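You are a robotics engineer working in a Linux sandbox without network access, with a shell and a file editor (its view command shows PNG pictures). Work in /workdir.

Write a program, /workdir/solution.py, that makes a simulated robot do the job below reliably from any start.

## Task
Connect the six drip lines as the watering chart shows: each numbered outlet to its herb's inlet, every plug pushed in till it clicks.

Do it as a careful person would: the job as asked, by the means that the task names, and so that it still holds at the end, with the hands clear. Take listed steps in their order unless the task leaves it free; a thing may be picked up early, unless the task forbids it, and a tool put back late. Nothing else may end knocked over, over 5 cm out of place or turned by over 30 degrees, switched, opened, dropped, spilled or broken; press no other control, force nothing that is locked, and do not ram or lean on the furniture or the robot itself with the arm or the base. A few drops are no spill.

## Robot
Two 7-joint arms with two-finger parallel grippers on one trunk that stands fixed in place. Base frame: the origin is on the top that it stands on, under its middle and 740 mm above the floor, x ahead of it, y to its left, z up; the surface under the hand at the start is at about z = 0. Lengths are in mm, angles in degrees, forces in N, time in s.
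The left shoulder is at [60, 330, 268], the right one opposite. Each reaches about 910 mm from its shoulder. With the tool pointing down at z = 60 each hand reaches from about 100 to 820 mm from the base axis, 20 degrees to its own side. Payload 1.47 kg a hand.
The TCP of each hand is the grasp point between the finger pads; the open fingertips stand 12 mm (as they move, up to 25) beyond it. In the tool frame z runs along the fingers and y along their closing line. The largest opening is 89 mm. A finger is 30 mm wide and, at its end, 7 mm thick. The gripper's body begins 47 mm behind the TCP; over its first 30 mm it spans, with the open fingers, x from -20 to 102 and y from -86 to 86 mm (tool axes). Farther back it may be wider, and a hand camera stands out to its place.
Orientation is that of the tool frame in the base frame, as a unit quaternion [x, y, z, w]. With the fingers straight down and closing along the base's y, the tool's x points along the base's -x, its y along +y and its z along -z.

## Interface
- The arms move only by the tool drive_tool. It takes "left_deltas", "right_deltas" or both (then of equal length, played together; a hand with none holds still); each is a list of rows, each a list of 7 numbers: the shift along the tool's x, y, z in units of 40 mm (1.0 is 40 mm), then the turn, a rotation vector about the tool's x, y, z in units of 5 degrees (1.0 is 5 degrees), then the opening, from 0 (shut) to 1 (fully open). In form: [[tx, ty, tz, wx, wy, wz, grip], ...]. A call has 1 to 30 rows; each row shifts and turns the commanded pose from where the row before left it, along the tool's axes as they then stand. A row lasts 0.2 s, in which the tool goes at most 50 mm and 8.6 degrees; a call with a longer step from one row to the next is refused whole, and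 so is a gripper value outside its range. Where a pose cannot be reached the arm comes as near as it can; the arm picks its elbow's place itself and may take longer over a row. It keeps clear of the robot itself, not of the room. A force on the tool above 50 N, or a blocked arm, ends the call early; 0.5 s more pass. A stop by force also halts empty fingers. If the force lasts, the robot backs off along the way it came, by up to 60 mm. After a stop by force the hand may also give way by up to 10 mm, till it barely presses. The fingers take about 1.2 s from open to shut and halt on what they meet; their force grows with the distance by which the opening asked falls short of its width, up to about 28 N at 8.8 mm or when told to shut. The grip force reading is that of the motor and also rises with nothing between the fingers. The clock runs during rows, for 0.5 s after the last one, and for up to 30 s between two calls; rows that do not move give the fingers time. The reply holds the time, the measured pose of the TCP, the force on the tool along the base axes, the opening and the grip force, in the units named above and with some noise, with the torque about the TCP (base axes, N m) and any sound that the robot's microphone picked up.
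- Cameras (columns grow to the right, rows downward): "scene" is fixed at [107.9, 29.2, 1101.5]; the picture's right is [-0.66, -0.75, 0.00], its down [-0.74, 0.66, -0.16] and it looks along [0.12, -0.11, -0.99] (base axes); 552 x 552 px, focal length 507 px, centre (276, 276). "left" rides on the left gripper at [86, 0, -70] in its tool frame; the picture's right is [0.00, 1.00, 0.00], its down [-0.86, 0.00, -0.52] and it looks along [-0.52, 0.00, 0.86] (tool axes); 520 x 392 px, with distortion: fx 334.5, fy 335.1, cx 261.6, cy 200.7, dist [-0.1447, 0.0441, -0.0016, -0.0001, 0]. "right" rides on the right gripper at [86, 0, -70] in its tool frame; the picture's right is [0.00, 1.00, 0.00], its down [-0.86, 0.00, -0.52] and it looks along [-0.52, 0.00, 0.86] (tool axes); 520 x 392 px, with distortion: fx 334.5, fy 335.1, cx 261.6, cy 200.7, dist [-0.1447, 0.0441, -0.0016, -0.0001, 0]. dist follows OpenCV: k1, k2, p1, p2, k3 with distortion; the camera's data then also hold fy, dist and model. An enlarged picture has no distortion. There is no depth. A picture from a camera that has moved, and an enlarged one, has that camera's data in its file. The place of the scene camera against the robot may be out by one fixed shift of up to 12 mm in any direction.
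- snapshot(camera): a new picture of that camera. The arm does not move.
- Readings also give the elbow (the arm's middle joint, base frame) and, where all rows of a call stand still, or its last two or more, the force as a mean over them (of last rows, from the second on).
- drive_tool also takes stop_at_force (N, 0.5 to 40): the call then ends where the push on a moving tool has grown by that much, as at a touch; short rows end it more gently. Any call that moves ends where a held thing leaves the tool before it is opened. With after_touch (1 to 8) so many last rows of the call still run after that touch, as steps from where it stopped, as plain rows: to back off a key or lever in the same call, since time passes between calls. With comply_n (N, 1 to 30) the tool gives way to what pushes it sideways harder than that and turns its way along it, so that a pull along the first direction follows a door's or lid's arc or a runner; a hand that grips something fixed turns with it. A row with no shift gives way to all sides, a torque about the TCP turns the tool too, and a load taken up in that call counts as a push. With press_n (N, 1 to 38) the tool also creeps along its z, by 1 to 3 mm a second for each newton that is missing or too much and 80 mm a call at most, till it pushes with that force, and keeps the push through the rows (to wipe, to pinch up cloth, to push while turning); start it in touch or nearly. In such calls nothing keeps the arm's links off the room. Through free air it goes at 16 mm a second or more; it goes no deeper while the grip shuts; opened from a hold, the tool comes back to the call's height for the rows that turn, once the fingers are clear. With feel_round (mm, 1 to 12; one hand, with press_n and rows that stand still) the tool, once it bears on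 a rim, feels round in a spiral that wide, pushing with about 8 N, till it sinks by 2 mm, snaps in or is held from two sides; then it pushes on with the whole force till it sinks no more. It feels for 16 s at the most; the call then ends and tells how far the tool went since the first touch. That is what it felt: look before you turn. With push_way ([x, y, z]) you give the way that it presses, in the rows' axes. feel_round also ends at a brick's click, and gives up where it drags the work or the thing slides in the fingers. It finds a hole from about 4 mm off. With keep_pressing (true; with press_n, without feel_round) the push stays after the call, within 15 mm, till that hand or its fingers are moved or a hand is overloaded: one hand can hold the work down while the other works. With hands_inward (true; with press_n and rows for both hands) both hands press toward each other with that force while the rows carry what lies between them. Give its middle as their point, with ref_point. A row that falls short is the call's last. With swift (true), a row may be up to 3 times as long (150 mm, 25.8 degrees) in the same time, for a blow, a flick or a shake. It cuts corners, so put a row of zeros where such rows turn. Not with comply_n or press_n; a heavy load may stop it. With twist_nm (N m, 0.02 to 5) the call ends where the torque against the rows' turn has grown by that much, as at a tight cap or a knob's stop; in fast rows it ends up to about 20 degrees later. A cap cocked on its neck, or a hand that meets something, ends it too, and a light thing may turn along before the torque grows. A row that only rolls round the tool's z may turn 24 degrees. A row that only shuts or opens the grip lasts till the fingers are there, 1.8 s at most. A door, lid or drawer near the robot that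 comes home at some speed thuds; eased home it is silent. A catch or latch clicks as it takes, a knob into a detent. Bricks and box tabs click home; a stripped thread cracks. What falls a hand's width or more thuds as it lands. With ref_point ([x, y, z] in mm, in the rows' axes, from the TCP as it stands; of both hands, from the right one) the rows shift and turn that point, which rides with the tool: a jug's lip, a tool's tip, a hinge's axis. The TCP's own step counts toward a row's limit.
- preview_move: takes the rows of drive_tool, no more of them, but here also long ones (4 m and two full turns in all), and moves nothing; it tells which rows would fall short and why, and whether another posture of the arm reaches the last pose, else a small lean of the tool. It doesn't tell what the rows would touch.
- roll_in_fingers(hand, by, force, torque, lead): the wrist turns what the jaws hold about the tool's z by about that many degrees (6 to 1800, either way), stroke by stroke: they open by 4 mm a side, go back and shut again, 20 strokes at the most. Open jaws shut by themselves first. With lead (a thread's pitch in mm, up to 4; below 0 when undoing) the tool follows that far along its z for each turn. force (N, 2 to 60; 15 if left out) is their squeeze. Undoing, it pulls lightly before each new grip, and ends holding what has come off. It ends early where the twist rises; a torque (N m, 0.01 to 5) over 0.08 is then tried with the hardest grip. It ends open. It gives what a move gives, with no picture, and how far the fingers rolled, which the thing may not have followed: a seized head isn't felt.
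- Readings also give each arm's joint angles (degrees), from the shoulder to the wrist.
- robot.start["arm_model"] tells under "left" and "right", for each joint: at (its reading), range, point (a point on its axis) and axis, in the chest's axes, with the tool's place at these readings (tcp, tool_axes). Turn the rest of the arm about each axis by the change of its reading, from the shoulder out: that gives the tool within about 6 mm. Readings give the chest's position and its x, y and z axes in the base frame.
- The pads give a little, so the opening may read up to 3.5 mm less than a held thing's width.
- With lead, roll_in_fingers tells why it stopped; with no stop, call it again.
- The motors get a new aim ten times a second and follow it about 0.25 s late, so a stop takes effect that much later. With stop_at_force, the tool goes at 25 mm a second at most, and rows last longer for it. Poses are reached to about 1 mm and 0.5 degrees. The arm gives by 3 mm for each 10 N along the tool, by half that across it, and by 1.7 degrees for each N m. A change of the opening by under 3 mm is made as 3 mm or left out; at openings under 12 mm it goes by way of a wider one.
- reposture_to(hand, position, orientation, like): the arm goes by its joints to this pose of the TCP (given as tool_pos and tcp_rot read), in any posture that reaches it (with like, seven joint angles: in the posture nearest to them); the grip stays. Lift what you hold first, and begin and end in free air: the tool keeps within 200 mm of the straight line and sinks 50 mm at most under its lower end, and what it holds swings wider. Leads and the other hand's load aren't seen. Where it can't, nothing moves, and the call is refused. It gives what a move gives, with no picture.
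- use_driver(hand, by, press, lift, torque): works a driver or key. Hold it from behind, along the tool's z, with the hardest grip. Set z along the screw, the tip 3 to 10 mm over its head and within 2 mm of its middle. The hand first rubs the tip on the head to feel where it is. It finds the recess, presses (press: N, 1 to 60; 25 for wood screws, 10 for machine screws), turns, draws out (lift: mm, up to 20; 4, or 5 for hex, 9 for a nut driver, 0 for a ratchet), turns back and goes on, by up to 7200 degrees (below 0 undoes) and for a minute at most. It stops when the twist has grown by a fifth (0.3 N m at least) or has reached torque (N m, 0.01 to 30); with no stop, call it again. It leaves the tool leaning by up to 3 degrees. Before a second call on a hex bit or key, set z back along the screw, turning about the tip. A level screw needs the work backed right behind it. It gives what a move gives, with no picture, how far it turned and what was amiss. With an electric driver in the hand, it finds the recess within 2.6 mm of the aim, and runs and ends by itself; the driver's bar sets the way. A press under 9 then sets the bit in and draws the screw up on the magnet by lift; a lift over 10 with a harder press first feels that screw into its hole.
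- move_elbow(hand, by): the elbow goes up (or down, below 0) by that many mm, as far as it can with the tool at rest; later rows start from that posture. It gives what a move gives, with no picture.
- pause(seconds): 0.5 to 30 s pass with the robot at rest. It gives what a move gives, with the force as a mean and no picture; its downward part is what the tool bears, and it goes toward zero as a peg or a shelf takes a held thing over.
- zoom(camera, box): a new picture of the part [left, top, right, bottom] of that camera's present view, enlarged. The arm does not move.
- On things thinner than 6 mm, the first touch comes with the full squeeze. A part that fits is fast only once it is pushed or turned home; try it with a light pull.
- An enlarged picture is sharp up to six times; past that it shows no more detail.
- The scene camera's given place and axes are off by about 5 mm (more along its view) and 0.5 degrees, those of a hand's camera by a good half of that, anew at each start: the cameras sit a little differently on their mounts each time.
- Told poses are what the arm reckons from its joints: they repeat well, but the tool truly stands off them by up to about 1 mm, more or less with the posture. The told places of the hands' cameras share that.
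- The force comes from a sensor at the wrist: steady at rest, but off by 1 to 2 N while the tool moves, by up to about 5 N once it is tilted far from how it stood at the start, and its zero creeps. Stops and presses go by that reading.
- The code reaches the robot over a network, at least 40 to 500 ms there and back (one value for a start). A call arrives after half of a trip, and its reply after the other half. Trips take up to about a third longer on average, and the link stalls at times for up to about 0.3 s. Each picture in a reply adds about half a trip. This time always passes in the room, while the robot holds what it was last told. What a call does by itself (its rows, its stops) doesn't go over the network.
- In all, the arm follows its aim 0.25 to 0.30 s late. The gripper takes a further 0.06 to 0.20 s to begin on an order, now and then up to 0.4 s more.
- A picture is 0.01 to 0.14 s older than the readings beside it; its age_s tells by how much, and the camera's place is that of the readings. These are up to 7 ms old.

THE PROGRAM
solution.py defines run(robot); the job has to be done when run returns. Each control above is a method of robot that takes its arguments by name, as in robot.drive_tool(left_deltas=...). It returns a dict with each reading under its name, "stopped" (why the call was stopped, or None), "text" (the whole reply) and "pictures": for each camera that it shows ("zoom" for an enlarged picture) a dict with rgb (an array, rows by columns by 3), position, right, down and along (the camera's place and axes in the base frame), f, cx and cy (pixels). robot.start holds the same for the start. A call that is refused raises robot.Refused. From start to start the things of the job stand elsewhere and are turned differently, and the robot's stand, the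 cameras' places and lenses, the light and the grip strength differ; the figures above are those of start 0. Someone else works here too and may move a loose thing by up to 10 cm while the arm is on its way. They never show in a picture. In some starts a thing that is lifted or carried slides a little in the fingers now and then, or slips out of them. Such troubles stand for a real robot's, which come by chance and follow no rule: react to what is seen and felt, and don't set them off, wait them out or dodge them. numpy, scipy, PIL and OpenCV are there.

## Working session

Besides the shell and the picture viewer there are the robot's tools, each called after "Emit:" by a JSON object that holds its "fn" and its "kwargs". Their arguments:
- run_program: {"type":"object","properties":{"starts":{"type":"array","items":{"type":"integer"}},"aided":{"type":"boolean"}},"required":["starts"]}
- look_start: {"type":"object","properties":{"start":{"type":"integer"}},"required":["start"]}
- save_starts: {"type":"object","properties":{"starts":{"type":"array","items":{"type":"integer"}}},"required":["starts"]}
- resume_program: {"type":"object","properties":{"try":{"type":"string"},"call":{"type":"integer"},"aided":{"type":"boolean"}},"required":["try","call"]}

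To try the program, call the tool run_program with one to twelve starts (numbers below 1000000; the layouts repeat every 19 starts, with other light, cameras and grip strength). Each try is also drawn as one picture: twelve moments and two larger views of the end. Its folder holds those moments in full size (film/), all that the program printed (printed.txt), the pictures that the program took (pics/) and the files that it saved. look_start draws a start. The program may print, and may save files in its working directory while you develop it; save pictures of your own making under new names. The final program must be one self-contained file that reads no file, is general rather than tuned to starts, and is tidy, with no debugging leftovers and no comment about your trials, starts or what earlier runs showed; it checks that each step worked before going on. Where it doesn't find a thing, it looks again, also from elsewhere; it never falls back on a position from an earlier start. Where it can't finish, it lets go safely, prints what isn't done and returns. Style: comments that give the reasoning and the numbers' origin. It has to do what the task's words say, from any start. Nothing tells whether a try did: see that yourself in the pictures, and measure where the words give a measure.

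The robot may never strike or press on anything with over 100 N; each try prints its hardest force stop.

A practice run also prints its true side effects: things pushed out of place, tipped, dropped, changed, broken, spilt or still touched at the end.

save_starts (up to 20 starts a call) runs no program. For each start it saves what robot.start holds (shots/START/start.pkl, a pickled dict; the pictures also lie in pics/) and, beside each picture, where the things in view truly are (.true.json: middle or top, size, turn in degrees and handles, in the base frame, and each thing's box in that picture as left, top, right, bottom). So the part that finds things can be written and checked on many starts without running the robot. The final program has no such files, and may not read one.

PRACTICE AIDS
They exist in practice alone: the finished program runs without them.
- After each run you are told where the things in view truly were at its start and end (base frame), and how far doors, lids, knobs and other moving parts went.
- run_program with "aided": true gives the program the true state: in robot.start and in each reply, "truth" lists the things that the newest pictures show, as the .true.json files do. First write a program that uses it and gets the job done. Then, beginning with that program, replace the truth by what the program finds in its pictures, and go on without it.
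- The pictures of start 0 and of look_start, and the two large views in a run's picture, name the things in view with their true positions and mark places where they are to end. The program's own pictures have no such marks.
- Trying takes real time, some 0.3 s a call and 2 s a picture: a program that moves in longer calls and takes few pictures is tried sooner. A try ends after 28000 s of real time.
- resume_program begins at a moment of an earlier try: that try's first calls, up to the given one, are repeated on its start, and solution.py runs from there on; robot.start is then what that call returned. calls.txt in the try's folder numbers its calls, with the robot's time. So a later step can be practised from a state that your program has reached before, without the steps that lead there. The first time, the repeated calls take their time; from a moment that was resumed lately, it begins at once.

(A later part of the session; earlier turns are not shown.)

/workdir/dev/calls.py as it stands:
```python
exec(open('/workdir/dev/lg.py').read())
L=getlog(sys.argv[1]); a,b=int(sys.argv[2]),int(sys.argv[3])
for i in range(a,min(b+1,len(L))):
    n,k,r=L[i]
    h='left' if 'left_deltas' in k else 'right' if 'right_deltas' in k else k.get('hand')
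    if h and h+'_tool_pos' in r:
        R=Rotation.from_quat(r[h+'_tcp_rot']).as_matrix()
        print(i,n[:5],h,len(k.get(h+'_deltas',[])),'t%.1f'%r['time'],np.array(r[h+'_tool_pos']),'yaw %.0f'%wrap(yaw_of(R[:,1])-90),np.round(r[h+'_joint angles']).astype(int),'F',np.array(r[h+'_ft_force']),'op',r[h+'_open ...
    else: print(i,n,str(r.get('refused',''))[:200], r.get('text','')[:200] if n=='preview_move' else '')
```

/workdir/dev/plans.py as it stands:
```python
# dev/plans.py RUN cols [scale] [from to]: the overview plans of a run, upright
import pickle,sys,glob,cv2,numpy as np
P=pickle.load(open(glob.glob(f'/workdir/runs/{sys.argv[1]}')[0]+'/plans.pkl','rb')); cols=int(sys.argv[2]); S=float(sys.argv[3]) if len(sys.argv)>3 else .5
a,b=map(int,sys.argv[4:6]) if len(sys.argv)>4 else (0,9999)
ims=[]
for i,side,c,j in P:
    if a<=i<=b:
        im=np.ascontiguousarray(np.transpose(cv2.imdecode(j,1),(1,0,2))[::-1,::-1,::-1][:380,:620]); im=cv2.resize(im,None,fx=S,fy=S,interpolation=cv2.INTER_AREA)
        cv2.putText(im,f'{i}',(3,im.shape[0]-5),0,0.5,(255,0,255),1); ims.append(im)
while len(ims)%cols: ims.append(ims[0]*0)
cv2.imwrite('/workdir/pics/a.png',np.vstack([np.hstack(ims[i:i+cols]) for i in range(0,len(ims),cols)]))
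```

```bash
cd /workdir && grep -E "^\[(21[0-9]|3[6-9][0-9]|4[45][0-9]|5[01][0-9])\]" runs/017_start2/printed.txt | grep -vE "   push|hop" | cut -c1-200; python3 dev/calls.py 017_start2 445 451 | cut -c1-200; python3 dev/plans.py 017_start2 4 0.6
```

```text
[217] close [ 202.4 -318.8    9.1] yaw -90.4 pitch 0.6 roll 0.2 clarity 3.44 crowding 0.00
[218] right hand would fall short: row 1 (row 1: the arm would meet the robot's body; short by 24.0 mm and 2.0 degrees; another posture of the arm reaches the last pose) [ 40.2 -29.6 -28.5 162.5 157.6
[363] heard snap
[364] clicked True depth 13.3 [13.3 -0.2 -0.7] [-5.6  0.5 -1.5]
[367] seated? inlet 5 from the left blue [0.2 0.  0.6] clarity 4.00
[371] loose 1 r(228,375|32 0.99 0.00) y(287,340|88 0.99 0.00)
[371] STEP t=611 197.3 red [228. 375.   9.] ('inlet 2 from the left', 'left', True)
[371] settle left True [ 15.7 -48.7 -30.2 128.5   8.7  98.5 -93.4] [-116.   406.7  496. ]
[380] close [226.6 377.3   9.8] yaw 32.3 pitch -0.1 roll -0.2 clarity 3.34 crowding 0.00
[381] left hand would fall short: row 1, 2, 3 (row 1: the arm would meet the robot's body; short by 55.0 mm and 5.0 degrees; another posture of the arm reaches the last pose) [ 54.9 -30.9 -52.3 155.6 
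[382] left hand would fall short: row 1, 2 (row 1: the arm would meet the robot's body; short by 54.0 mm and 5.0 degrees; another posture of the arm reaches the last pose) [ 54.9 -30.9 -52.3 155.6 144
[383] left hand would fall short: row 1, 2 (row 1: the arm would meet the robot's body; short by 50.0 mm and 5.0 degrees; another posture of the arm reaches the last pose) [ 54.9 -30.9 -52.3 155.6 144
[383] Trying again: the left arm cannot bring the red plug to its socket.
[386] loose 1 r(228,375|32 0.99 0.00) y(287,340|88 0.99 0.00)
[386] STEP t=636 222.3 red [228. 375.   9.] ('inlet 2 from the left', 'left', True)
[388] close [226.4 377.4   9.6] yaw 32.1 pitch -0.0 roll -0.7 clarity 3.20 crowding 0.00
[389] left hand would fall short: row 1, 2 (row 1: the arm would meet the robot's body; short by 57.0 mm and 5.0 degrees; another posture of the arm reaches the last pose) [ 73.2 -52.8 -61.2 159.6 126
[390] left hand would fall short: row 1, 2 (row 1: the arm would meet the robot's body; short by 54.0 mm and 5.0 degrees; another posture of the arm reaches the last pose) [ 73.2 -52.8 -61.2 159.6 126
[391] left hand would fall short: row 1, 2 (row 1: the arm would meet the robot's body; short by 51.0 mm and 5.0 degrees; another posture of the arm reaches the last pose) [ 73.2 -52.8 -61.2 159.6 126
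[391] Trying again: the left arm cannot bring the red plug to its socket.
[395] loose -1 g(297,-204|-87 0.72 0.25)
[399] loose 1 r(228,375|32 0.99 0.00) y(287,339|88 0.99 0.00)
[399] STEP t=657 230.7 yellow [287. 339.   9.] ('inlet 1 from the left', 'left', False)
[399] settle left False [ 71.8 -48.  -53.8 109.4 171.  -89.1 113.6] [ 39. 530. 487.]
[450] Trying again: the left arm fell short.
[453] loose 1 r(228,375|32 0.99 0.00)
[453] STEP t=744 249.8 red [228. 375.   9.] None
[458] Trying again: the left arm fell short.
[500] clicked True depth 14.4 [14.4 -0.4 -0.1] [-4.6 -0.3 -3.4]
[503] seated? inlet 6 from the left green [-0.1  0.6 -0.1] clarity 3.24
[507] loose 1 r(228,375|32 0.99 0.00)
[507] STEP t=842 260.8 red [228. 375.   9.] None
[512] Trying again: the left arm fell short.
[515] loose 1 r(228,375|32 0.99 0.00)
[515] STEP t=857 271.8 red [228. 375.   9.] None
445 repos left 0 t731.4 [283.3 401.2 332.2] yaw 90 [ 43 -29 -38 120 162 -82 100] F [ 0.2  0.4 -0.1] op 13.2  
446 drive left 14 t734.9 [224.4 368.2 124.5] yaw 36 [ 50 -36 -41 161 147 -51  72] F [0.1 0.2 0. ] op 13.2  
447 drive left 1 t735.9 [224.4 368.3 124.4] yaw 36 [ 50 -36 -41 160 147 -51  72] F [0.2 0.2 0.1] op 13.2  
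448 zoom  
449 drive left 10 t737.3 [224.4 368.2 124.4] yaw 36 [ 50 -36 -41 160 147 -51  72] F [0.2 0.2 0.1] op 13.2  
450 drive left 10 t738.3 [224.4 368.2 124.4] yaw 36 [ 50 -36 -41 160 147 -51  72] F [0.3 0.2 0.1] op 13.2  
451 drive left 17 t743.8 [287.1 358.  385.4] yaw 90 [ 70 -47 -54 110 172 -89 112] F [0.1 0.3 0. ] op 88.8  
```

View /workdir/pics/a.png

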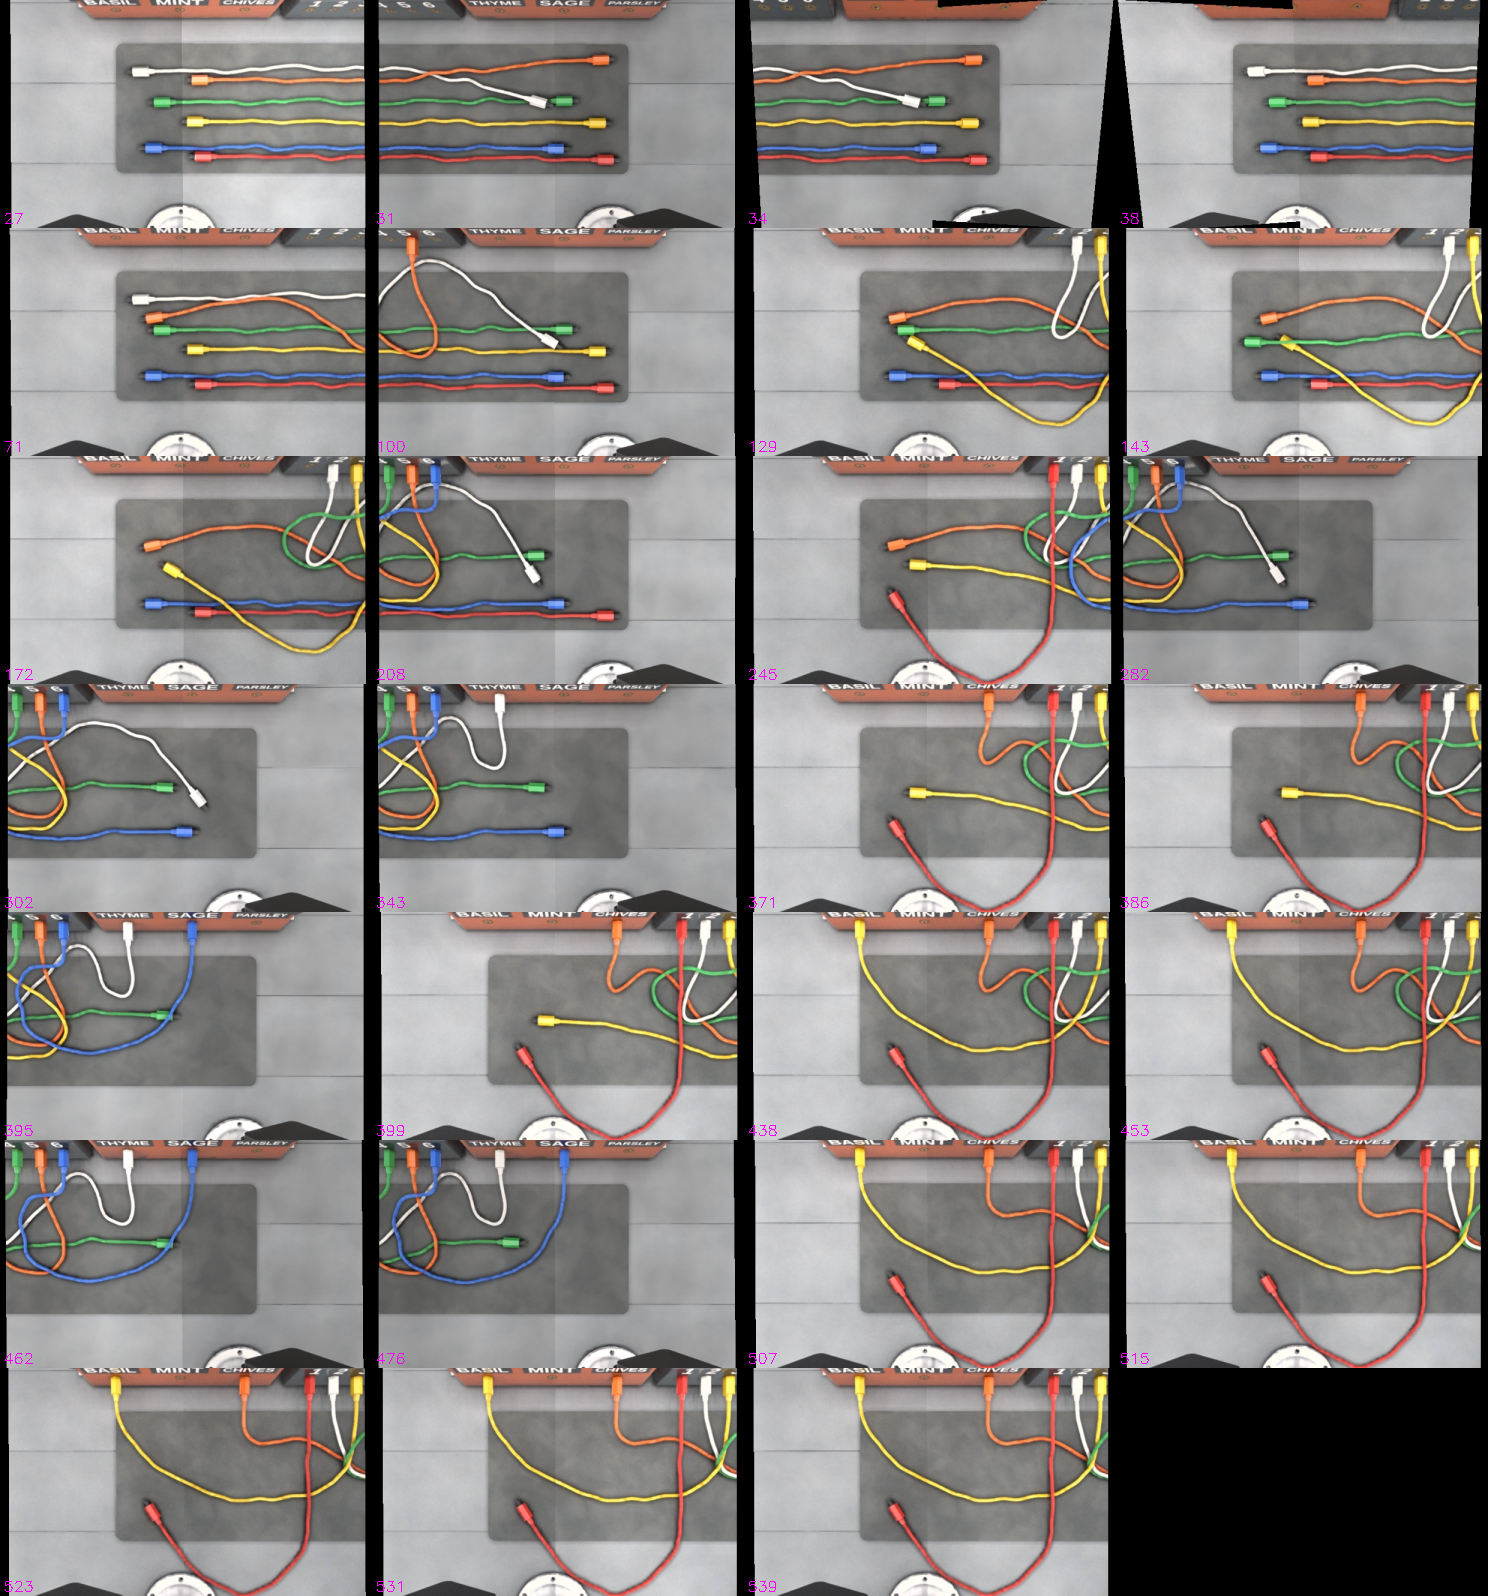

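```bash
cd /workdir && grep -E "STEP|Trying|shift|loose" runs/017_start4/printed.txt | cut -c1-200; python3 dev/calls.py 017_start4 0 486 | grep -B3 -A2 "limit" | cut -c1-260; python3 dev/plans.py 017_start4 4 0.6 0 410
```

```text
[28] loose 1 r(206,246|96 0.98 0.07) o(327,267|88 0.99 0.00) y(267,305|88 0.98 0.00) g(306,331|88 0.99 0.00) b(225,329|88 0.98 0.00) w(366,304|88 0.95 0.00)
[32] loose -1 r(231,-364|-87 0.99 0.00) o(335,-344|-87 0.99 0.00) y(275,-306|-87 0.99 0.00) g(308,-280|-87 0.99 0.00) b(242,-282|-87 0.99 0.56) w(374,-306|-87 0.93 0.00)
[32] STEP t=54 23.9 white [366. 304.   9.] ('outlet 2 from the left', 'left', False)
[62] loose -1 r(231,-365|-87 0.99 0.00) o(335,-344|-87 0.99 0.05) y(275,-306|-87 0.99 0.00) g(308,-280|-87 0.99 0.00) b(242,-282|-87 0.99 0.62) w(360,-347|-120 0.92 0.02)
[62] STEP t=94 34.2 orange [ 335. -344.    9.] ('outlet 5 from the left', 'right', False)
[78] shift [-24.2 -38.6   0. ] length 48 drawn [0. 0. 0.]
[84] loose -1 r(231,-365|-87 0.99 0.00) o(309,-384|-87 0.98 0.00) y(275,-306|-87 0.99 0.00) b(242,-282|-87 0.99 0.54) w(361,-348|-127 0.96 0.00)
[88] loose 1 r(207,246|88 0.98 0.16) o(329,225|88 0.99 0.00) y(267,304|88 0.99 0.00) g(306,330|88 0.99 0.00) b(225,329|88 0.98 0.00)
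[93] loose 1 r(207,247|88 0.98 0.19) o(330,226|88 0.99 0.00) y(267,305|88 0.99 0.00) g(306,331|88 0.97 0.00) b(225,330|88 0.97 0.00)
[97] loose -1 r(231,-366|-87 0.98 0.00) o(308,-385|-96 0.96 0.00) y(275,-308|-87 0.99 0.00) b(242,-283|-87 0.99 0.41) w(361,-350|-127 0.97 0.00)
[97] STEP t=143 43.1 orange [ 308. -385.    9.] ('outlet 5 from the left', 'right', False)
[125] loose 1 r(207,246|88 0.98 0.05) o(322,244|96 0.99 0.28) y(268,304|88 0.98 0.00) g(306,331|88 0.99 0.00) b(225,329|88 0.98 0.00)
[129] loose -1 r(231,-365|-87 0.99 0.00) y(275,-306|-87 0.99 0.00) g(308,-280|-87 0.99 0.00) b(242,-282|-87 0.99 0.54) w(362,-348|-127 0.97 0.00)
[129] STEP t=186 45.3 green [306. 331.   9.] ('outlet 4 from the left', 'left', False)
[162] loose 1 r(206,246|96 0.98 0.13) o(322,244|96 0.99 0.00) y(267,305|88 0.99 0.00) b(225,329|88 0.98 0.00)
[162] STEP t=228 59.7 yellow [267. 305.   9.] ('outlet 6 from the left', 'left', False)
[194] loose -1 r(231,-365|-87 0.99 0.00) y(275,-300|-80 0.98 0.00) g(309,-285|-64 0.99 0.00) b(242,-282|-87 0.99 0.58) w(363,-350|-127 0.97 0.00)
[194] STEP t=271 70.2 red [ 231. -365.    9.] ('outlet 3 from the left', 'right', True)
[233] loose 1 r(207,242|88 0.99 0.11) o(322,244|96 0.99 0.00) b(225,329|88 0.98 0.00)
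[233] STEP t=324 96.0 blue [225. 329.   9.] ('inlet 2 from the left', 'left', True)
[268] loose 1 r(207,242|88 0.99 0.00) o(322,245|96 0.94 0.33)
[272] loose -1 y(277,-300|-80 0.99 0.00) g(320,-285|-72 0.97 0.00) b(241,-246|-87 0.99 0.00) w(365,-353|-136 0.96 0.00)
[272] STEP t=380 130.7 blue [ 241. -246.    9.] ('outlet 1 from the left', 'right', False)
[317] loose 1 r(199,269|96 0.99 0.00) o(323,238|96 0.79 0.12)
[317] STEP t=458 176.1 orange [323. 238.   9.] ('inlet 3 from the left', 'left', False)
[332] shift [ 18.4 -41.2   0. ] length 49 drawn [ 14.8 -69.4   0. ]
[338] loose 1 r(199,270|96 0.99 0.00) o(335,212|119 0.98 0.00)
[338] STEP t=497 164.2 orange [335. 212.   9.] ('inlet 3 from the left', 'left', False)
[370] loose -1 y(277,-301|-80 0.99 0.00) g(318,-284|-72 0.98 0.00) w(364,-355|-136 0.96 0.00)
[370] STEP t=542 183.2 white [ 364. -355.    9.] None
[370] Trying again: the fingers fit nowhere round the white line.
[372] loose -1 y(277,-301|-80 0.99 0.00) g(318,-284|-72 0.98 0.00) w(364,-355|-136 0.96 0.00)
[372] STEP t=542 194.2 white [ 364. -355.    9.] None
[372] Trying again: the fingers fit nowhere round the white line.
[374] loose -1 y(277,-301|-80 0.99 0.00) g(317,-285|-80 0.98 0.00) w(364,-355|-136 0.96 0.00)
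[374] STEP t=542 197.2 yellow [ 277. -301.    9.] ('inlet 5 from the left', 'right', False)
[404] loose -1 g(319,-285|-80 0.99 0.00) w(365,-355|-136 0.97 0.00)
[404] STEP t=584 205.2 white [ 365. -355.    9.] None
[404] Trying again: the fingers fit nowhere round the white line.
[406] loose -1 g(319,-285|-80 0.99 0.00) w(365,-355|-136 0.97 0.00)
[406] STEP t=584 216.2 white [ 365. -355.    9.] None
[406] Trying again: the fingers fit nowhere round the white line.
[408] loose -1 g(319,-285|-80 0.99 0.00) w(365,-355|-136 0.97 0.00)
[408] STEP t=584 227.2 white [ 365. -355.    9.] None
[408] Trying again: the fingers fit nowhere round the white line.
[412] loose 1 r(199,271|104 0.98 0.00)
[412] STEP t=591 230.6 red [199. 271.   9.] ('inlet 1 from the left', 'left', True)
[450] loose -1 g(319,-285|-80 0.99 0.00) w(365,-355|-136 0.97 0.00)
[450] STEP t=647 230.7 green [ 319. -285.    9.] ('inlet 6 from the left', 'right', False)
[479] loose -1 w(365,-355|-136 0.97 0.00)
[479] STEP t=688 238.2 white [ 365. -355.    9.] None
[479] Trying again: the fingers fit nowhere round the white line.
[481] loose -1 w(365,-356|-136 0.97 0.00)
[481] STEP t=688 249.2 white [ 365. -356.    9.] None
[481] Trying again: the fingers fit nowhere round the white line.
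[483] loose -1 w(365,-356|-136 0.97 0.00)
[483] STEP t=688 260.2 white [ 365. -356.    9.] None
[483] Trying again: the fingers fit nowhere round the white line.
[485] loose -1 w(365,-356|-136 0.97 0.00)
[485] STEP t=688 271.2 white [ 365. -356.    9.] None
[485] Trying again: the fingers fit nowhere round the white line.
39 drive left 2 t63.3 [364.1 292.6  46.7] yaw 91 [ 79 -18 -72 157 -45  40 -43] F [0.4 0.  0.1] op 21.2  
40 drive left 8 t65.7 [363.7 293.2  29.6] yaw 90 [ 84 -12 -78 158 -43  32 -45] F [-0.2 -0.1  0.9] op 21.6  stopped in row 8 (left hand): the force on the tool changed by as much as was asked; the commanded pose now li
41 drive left 1 t66.4 [363.9 293.3  30.6] yaw 90 [ 84 -12 -77 158 -43  33 -45] F [ 0.2 -0.1  0. ] op 21.6  
42 drive left 1 t67.5 [364.9 292.5  32.8] yaw 90 [ 83 -13 -77 158 -43  34 -44] F [-0.4  0.3  5. ] op 14.4  stopped in row 1 (left hand): the force on the tool passed its limit at 50 N (the readings are from after the 
43 drive left 3 t68.6 [363.5 292.8  85.9] yaw 90 [ 70 -28 -61 156 -46  51 -43] F [-0.1  0.  -0.4] op 14.4  
44 drive left 16 t72.4 [343.5  43.5  85.4] yaw 0 [ 129  -11  -83  146  -34   32 -106] F [ 0.2 -0.2 -0.2] op 14.4  
```

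View /workdir/pics/a.png

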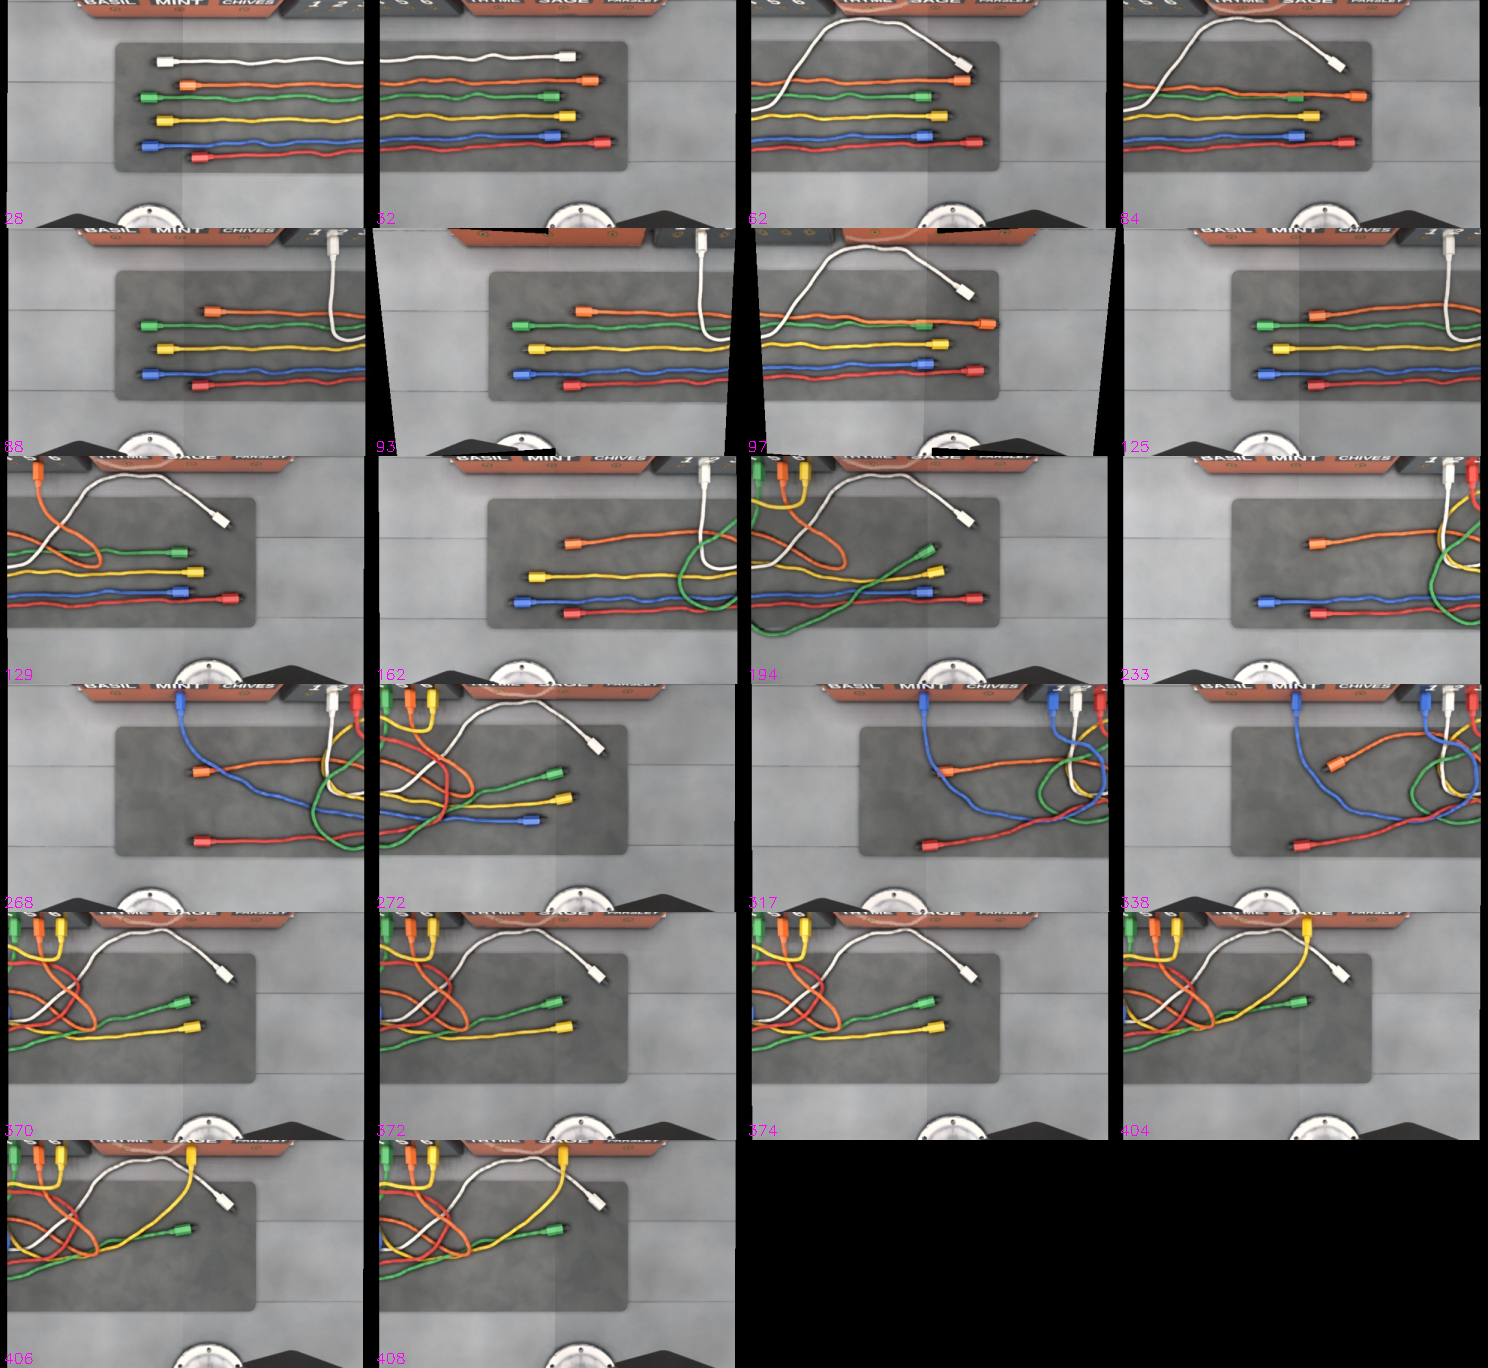

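```bash
cd /workdir && grep -E "STEP|Trying|shift|loose" runs/017_start8/printed.txt | cut -c1-200 | sed -n '8,100p'; python3 dev/calls.py 017_start8 484 495 | cut -c1-260; grep -E "^\[(4[89][0-9]|38[0-9])\]" runs/017_start8/printed.txt | cut -c1-170; python3 dev/plans.py 017_start8 4 0.6 100 700
```

```text
[81] loose 1 r(197,198|96 0.97 0.27) o(334,254|104 0.99 0.11) y(276,209|88 0.99 0.00) g(317,291|88 0.99 0.00) b(239,280|88 0.99 0.00) w(289,256|24 0.98 0.00)
[81] STEP t=142 40.5 green [317. 291.   9.] ('outlet 2 from the left', 'left', False)
[97] shift [ -5.9 -89.6   0. ] length 70 drawn [0. 0. 0.]
[103] loose 1 r(197,198|96 0.97 0.27) o(335,254|112 0.98 0.00) y(276,211|96 0.82 0.27) g(236,220|136 0.99 0.40) b(239,280|88 0.99 0.00) w(288,257|32 0.96 0.00)
[103] STEP t=177 53.0 white [288. 257.   9.] ('outlet 2 from the left', 'left', False)
[115] Trying again: the fingers fit nowhere round the white line.
[121] loose -1 r(221,-416|-87 0.99 0.00) o(373,-77|40 0.93 0.00) y(276,-397|-87 0.99 0.00) g(319,-324|-87 0.99 0.00) b(248,-333|-87 0.99 0.00) w(372,-279|-80 0.95 0.00)
[125] loose 1 r(197,199|96 0.96 0.27) o(335,254|112 0.98 0.00) y(275,215|80 0.76 0.26) g(239,238|128 0.99 0.29) b(239,281|88 0.99 0.00) w(287,258|32 0.98 0.00)
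[125] STEP t=210 37.6 orange [335. 254.   9.] ('outlet 2 from the left', 'left', False)
[154] loose -1 r(221,-415|-87 0.99 0.00) o(372,-79|40 0.94 0.00) y(276,-397|-87 0.99 0.00) g(319,-324|-87 0.98 0.00) b(248,-333|-87 0.99 0.00) w(371,-279|-80 0.95 0.00)
[154] STEP t=251 54.1 yellow [ 276. -397.    9.] ('outlet 5 from the left', 'right', False)
[184] loose 1 r(198,198|96 0.98 0.27) o(359,-37|-144 0.56 0.62) y(273,213|88 0.71 0.32) g(238,240|119 0.99 0.23) b(239,281|88 0.98 0.00) w(287,258|32 0.98 0.00)
[184] STEP t=292 68.0 blue [239. 281.   9.] ('outlet 4 from the left', 'left', True)
[221] loose -1 r(221,-415|-87 0.99 0.00) o(366,-139|0 0.66 0.28) g(318,-324|-96 0.98 0.00) b(250,-330|-87 0.99 0.00) w(428,-264|-55 0.93 0.18)
[225] loose 1 r(197,198|96 0.99 0.00) y(273,213|88 0.99 0.00) g(205,23|-167 0.98 0.20) w(337,212|96 0.93 0.00)
[228] loose 1 r(197,199|96 0.99 0.00) y(273,214|88 0.99 0.00) g(206,25|-167 0.99 0.19) w(338,214|88 0.97 0.00)
[232] loose -1 r(221,-416|-87 0.97 0.00) g(319,-324|-87 0.98 0.00) b(250,-331|-87 0.98 0.00) w(428,-264|-55 0.96 0.29) o(366,-139|0 0.66 0.27)
[232] STEP t=359 41.3 green [ 319. -324.    9.] ('outlet 3 from the left', 'right', False)
[263] loose 1 r(197,199|96 0.99 0.00) o(414,-25|-160 0.51 0.99) y(273,214|88 0.99 0.00) g(206,22|-167 0.98 0.21) w(341,213|88 0.97 0.00)
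[267] loose -1 r(221,-416|-87 0.99 0.00) o(379,-142|0 0.98 0.00) b(250,-329|-87 0.97 0.00) w(427,-283|-64 0.93 0.15)
[267] STEP t=407 41.6 white [341. 213.   9.] ('outlet 6 from the left', 'left', False)
[322] loose -1 r(221,-415|-87 0.99 0.00) o(377,-141|0 0.92 0.63) g(211,-56|-144 0.80 0.46) b(267,-368|-72 0.98 0.00) w(424,-286|-55 0.96 0.02)
[322] STEP t=480 75.3 red [ 221. -415.    9.] ('outlet 1 from the left', 'right', True)
[378] loose 1 r(212,229|48 0.99 0.00) y(274,214|88 0.99 0.00) g(207,-51|-152 0.96 0.58)
[378] STEP t=571 164.1 yellow [274. 214.   9.] ('inlet 3 from the left', 'left', False)
[388] Trying again: the yellow plug is not in the fingers.
[394] loose -1 o(377,-141|0 0.86 0.64) b(267,-370|-72 0.97 0.00) w(424,-286|-55 0.97 0.02)
[394] STEP t=594 178.9 orange [ 377. -141.    9.] ('inlet 4 from the left', 'right', False)
[402] Trying again: the fingers fit nowhere round the orange line.
[406] loose 1 r(212,229|48 0.99 0.00) y(275,213|88 0.99 0.00) g(207,-52|-152 0.96 0.56)
[406] STEP t=620 184.2 yellow [275. 213.   9.] ('inlet 3 from the left', 'left', True)
[441] loose 1 r(211,229|48 0.99 0.00) g(207,-50|-152 0.97 0.56)
[441] STEP t=672 197.4 red [211. 229.   9.] ('inlet 2 from the left', 'left', True)
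[472] loose -1 o(377,-140|0 0.87 0.61) b(267,-371|-72 0.97 0.00) w(424,-285|-55 0.96 0.02)
[472] STEP t=719 199.4 orange [ 377. -140.    9.] ('inlet 4 from the left', 'left', False)
[488] shift [-44.4 -67.9   0. ] length 87 drawn [-98.8 -21.    0. ]
[492] Trying again: stopped in row 6 (right hand): the force on the tool passed its limit at 61 N (the readings are from after the stop); the commanded pose is now the measured one.
[495] loose -1 g(225,-61|-136 0.88 0.30) b(271,-354|-72 0.98 0.00) w(413,-271|-55 0.95 0.00)
[499] loose 1 g(226,-69|-136 0.73 0.33)
[502] loose 1 g(226,-69|-136 0.73 0.32)
[506] loose -1 b(272,-355|-72 0.98 0.00) w(414,-270|-48 0.96 0.00) g(225,-61|-136 0.88 0.17)
[506] STEP t=785 222.4 white [ 414. -270.    9.] None
[514] shift [-65.  12.   0.] length 79 drawn [0. 0. 0.]
[520] loose -1 o(316,-123|16 0.77 0.78) g(221,-58|-136 0.83 0.36) b(269,-350|-72 0.98 0.00) w(349,-289|-72 0.95 0.00)
[520] STEP t=812 181.8 orange [ 316. -123.    9.] ('inlet 4 from the left', 'right', False)
[529] shift [-32.7 -62.    0. ] length 58 drawn [-93.5  -9.8   0. ]
[535] loose -1 o(282,-194|8 0.99 0.00) g(220,-58|-136 0.82 0.33) b(268,-350|-72 0.97 0.00) w(348,-288|-72 0.96 0.00)
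[535] STEP t=848 169.7 orange [ 282. -194.    9.] ('inlet 4 from the left', 'right', False)
[565] loose -1 g(220,-58|-144 0.78 0.38) b(270,-350|-72 0.98 0.00) w(351,-290|-64 0.94 0.00)
[565] STEP t=891 203.1 white [ 351. -290.    9.] ('inlet 5 from the left', 'right', False)
[597] loose -1 g(247,-102|-120 0.97 0.45) b(274,-397|-64 0.98 0.00)
[597] STEP t=933 230.5 blue [ 274. -397.    9.] ('inlet 6 from the left', 'right', True)
[634] loose -1 g(259,-128|-120 0.96 0.29)
[634] STEP t=986 243.3 green [ 259. -128.    9.] ('inlet 1 from the left', 'left', False)
[637] Trying again: the green plug is not where it was seen.
[641] loose -1 g(259,-128|-120 0.97 0.30)
[645] loose 1 
[645] STEP t=1013 264.1 green [ 259. -128.    9.] ('inlet 1 from the left', 'left', True)
[655] Trying again: the left arm fell short.
[659] loose -1 g(259,-128|-120 0.97 0.28)
[659] STEP t=1043 284.1 green [ 259. -128.    9.] None
[659] Trying again: the fingers fit nowhere round the green line.
484 zoom  
485 drive right 8 t751.0 [ 287.4 -150.3   44.2] yaw 12 [  67  -13  -32  165  -16   26 -143] F [-0.8 -0.5 -0.3] op 12.8  
486 drive right 9 t753.6 [ 288.7 -148.9   26.9] yaw 12 [  69   -8  -34  165  -12   21 -146] F [-1.  -0.4  0.6] op 12.8  stopped in row 9 (right hand): the force on the tool changed by as much as was asked; the commanded pose now l
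487 drive right 1 t754.4 [ 288.7 -148.8   28. ] yaw 12 [  69   -8  -33  165  -12   22 -145] F [-0.7 -0.1  0. ] op 12.8  
488 drive right 1 t756.1 [ 288.9 -149.1   27.8] yaw 12 [  69   -8  -34  165  -11   22 -146] F [-0.5 -0.2 -0.1] op 4.4  
489 drive right 27 t759.6 [ 240.4 -158.2   36.5] yaw 12 [  64  -19  -27  173  -20   25 -135] F [ 1.9  1.6 -0.1] op 4.4  stopped in row 8 (right hand): the force on the tool changed by as much as was asked; the commanded pose now l
490 drive right 1 t761.1 [ 240.9 -157.9   36.2] yaw 12 [  64  -19  -27  173  -20   25 -135] F [ 2.1  1.8 -0.1] op 13.2  
491 drive right 4 t762.6 [ 240.4 -159.    85.6] yaw 12 [  62  -33  -24  171  -20   41 -134] F [ 2.3  2.1 -1.4] op 13.2  
492 drive right 23 t764.2 [ 300.6 -182.2  190.4] yaw 12 [  59  -43  -27  156  -18   62 -145] F [-1.1 -0.4 -0.1] op 71.3  stopped in row 6 (right hand): the force on the tool passed its limit at 61 N (the readings are from after the
493 drive right 21 t769.7 [ 289.5 -376.6  385. ] yaw -90 [ 21 -50 -35 127   5  99 -92] F [-1.4  0.1 -0.2] op 88.4  
494 zoom  
495 zoom  
[380] close [275.3 214.5  10.1] yaw 90.2 pitch 0.0 roll 0.2 clarity 3.76 crowding 0.00
[383] pick [275.4 214.8   9.1] yaw 90.3 pitch 0.1 roll 0.0 clarity 3.92 lean 0 [ 17.5 -21.   21.1 167.3  -1.1  38.6 -52.4]
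[385]    down 0.3 [-0.4 -0.2  0.6] True
[386] short 0.3 [-0.7  0.9  1.6] [-0.4 -0.3 -0.2]
[387] shut 16.1 [-2.2  1.   6.4] None
[388] Trying again: the yellow plug is not in the fingers.
[481] close [ 373.4 -138.1   14.8] yaw 6.8 pitch -10.0 roll -26.3 clarity 3.04 crowding 0.48
[486]    down -0.1 [-1.  -0.4  0.6] True
[487] short -0.1 [0.7 0.2 1. ] [-0.7 -0.1  0. ]
[488] pinched [ 288. -149.    5.] [ 288.9 -149.1   27.8] 4.4
[488] shift [-44.4 -67.9   0. ] length 87 drawn [-98.8 -21.    0. ]
[492] Trying again: stopped in row 6 (right hand): the force on the tool passed its limit at 61 N (the readings are from after the stop); the commanded pose is now the me
[495] loose -1 g(225,-61|-136 0.88 0.30) b(271,-354|-72 0.98 0.00) w(413,-271|-55 0.95 0.00)
[499] loose 1 g(226,-69|-136 0.73 0.33)
```

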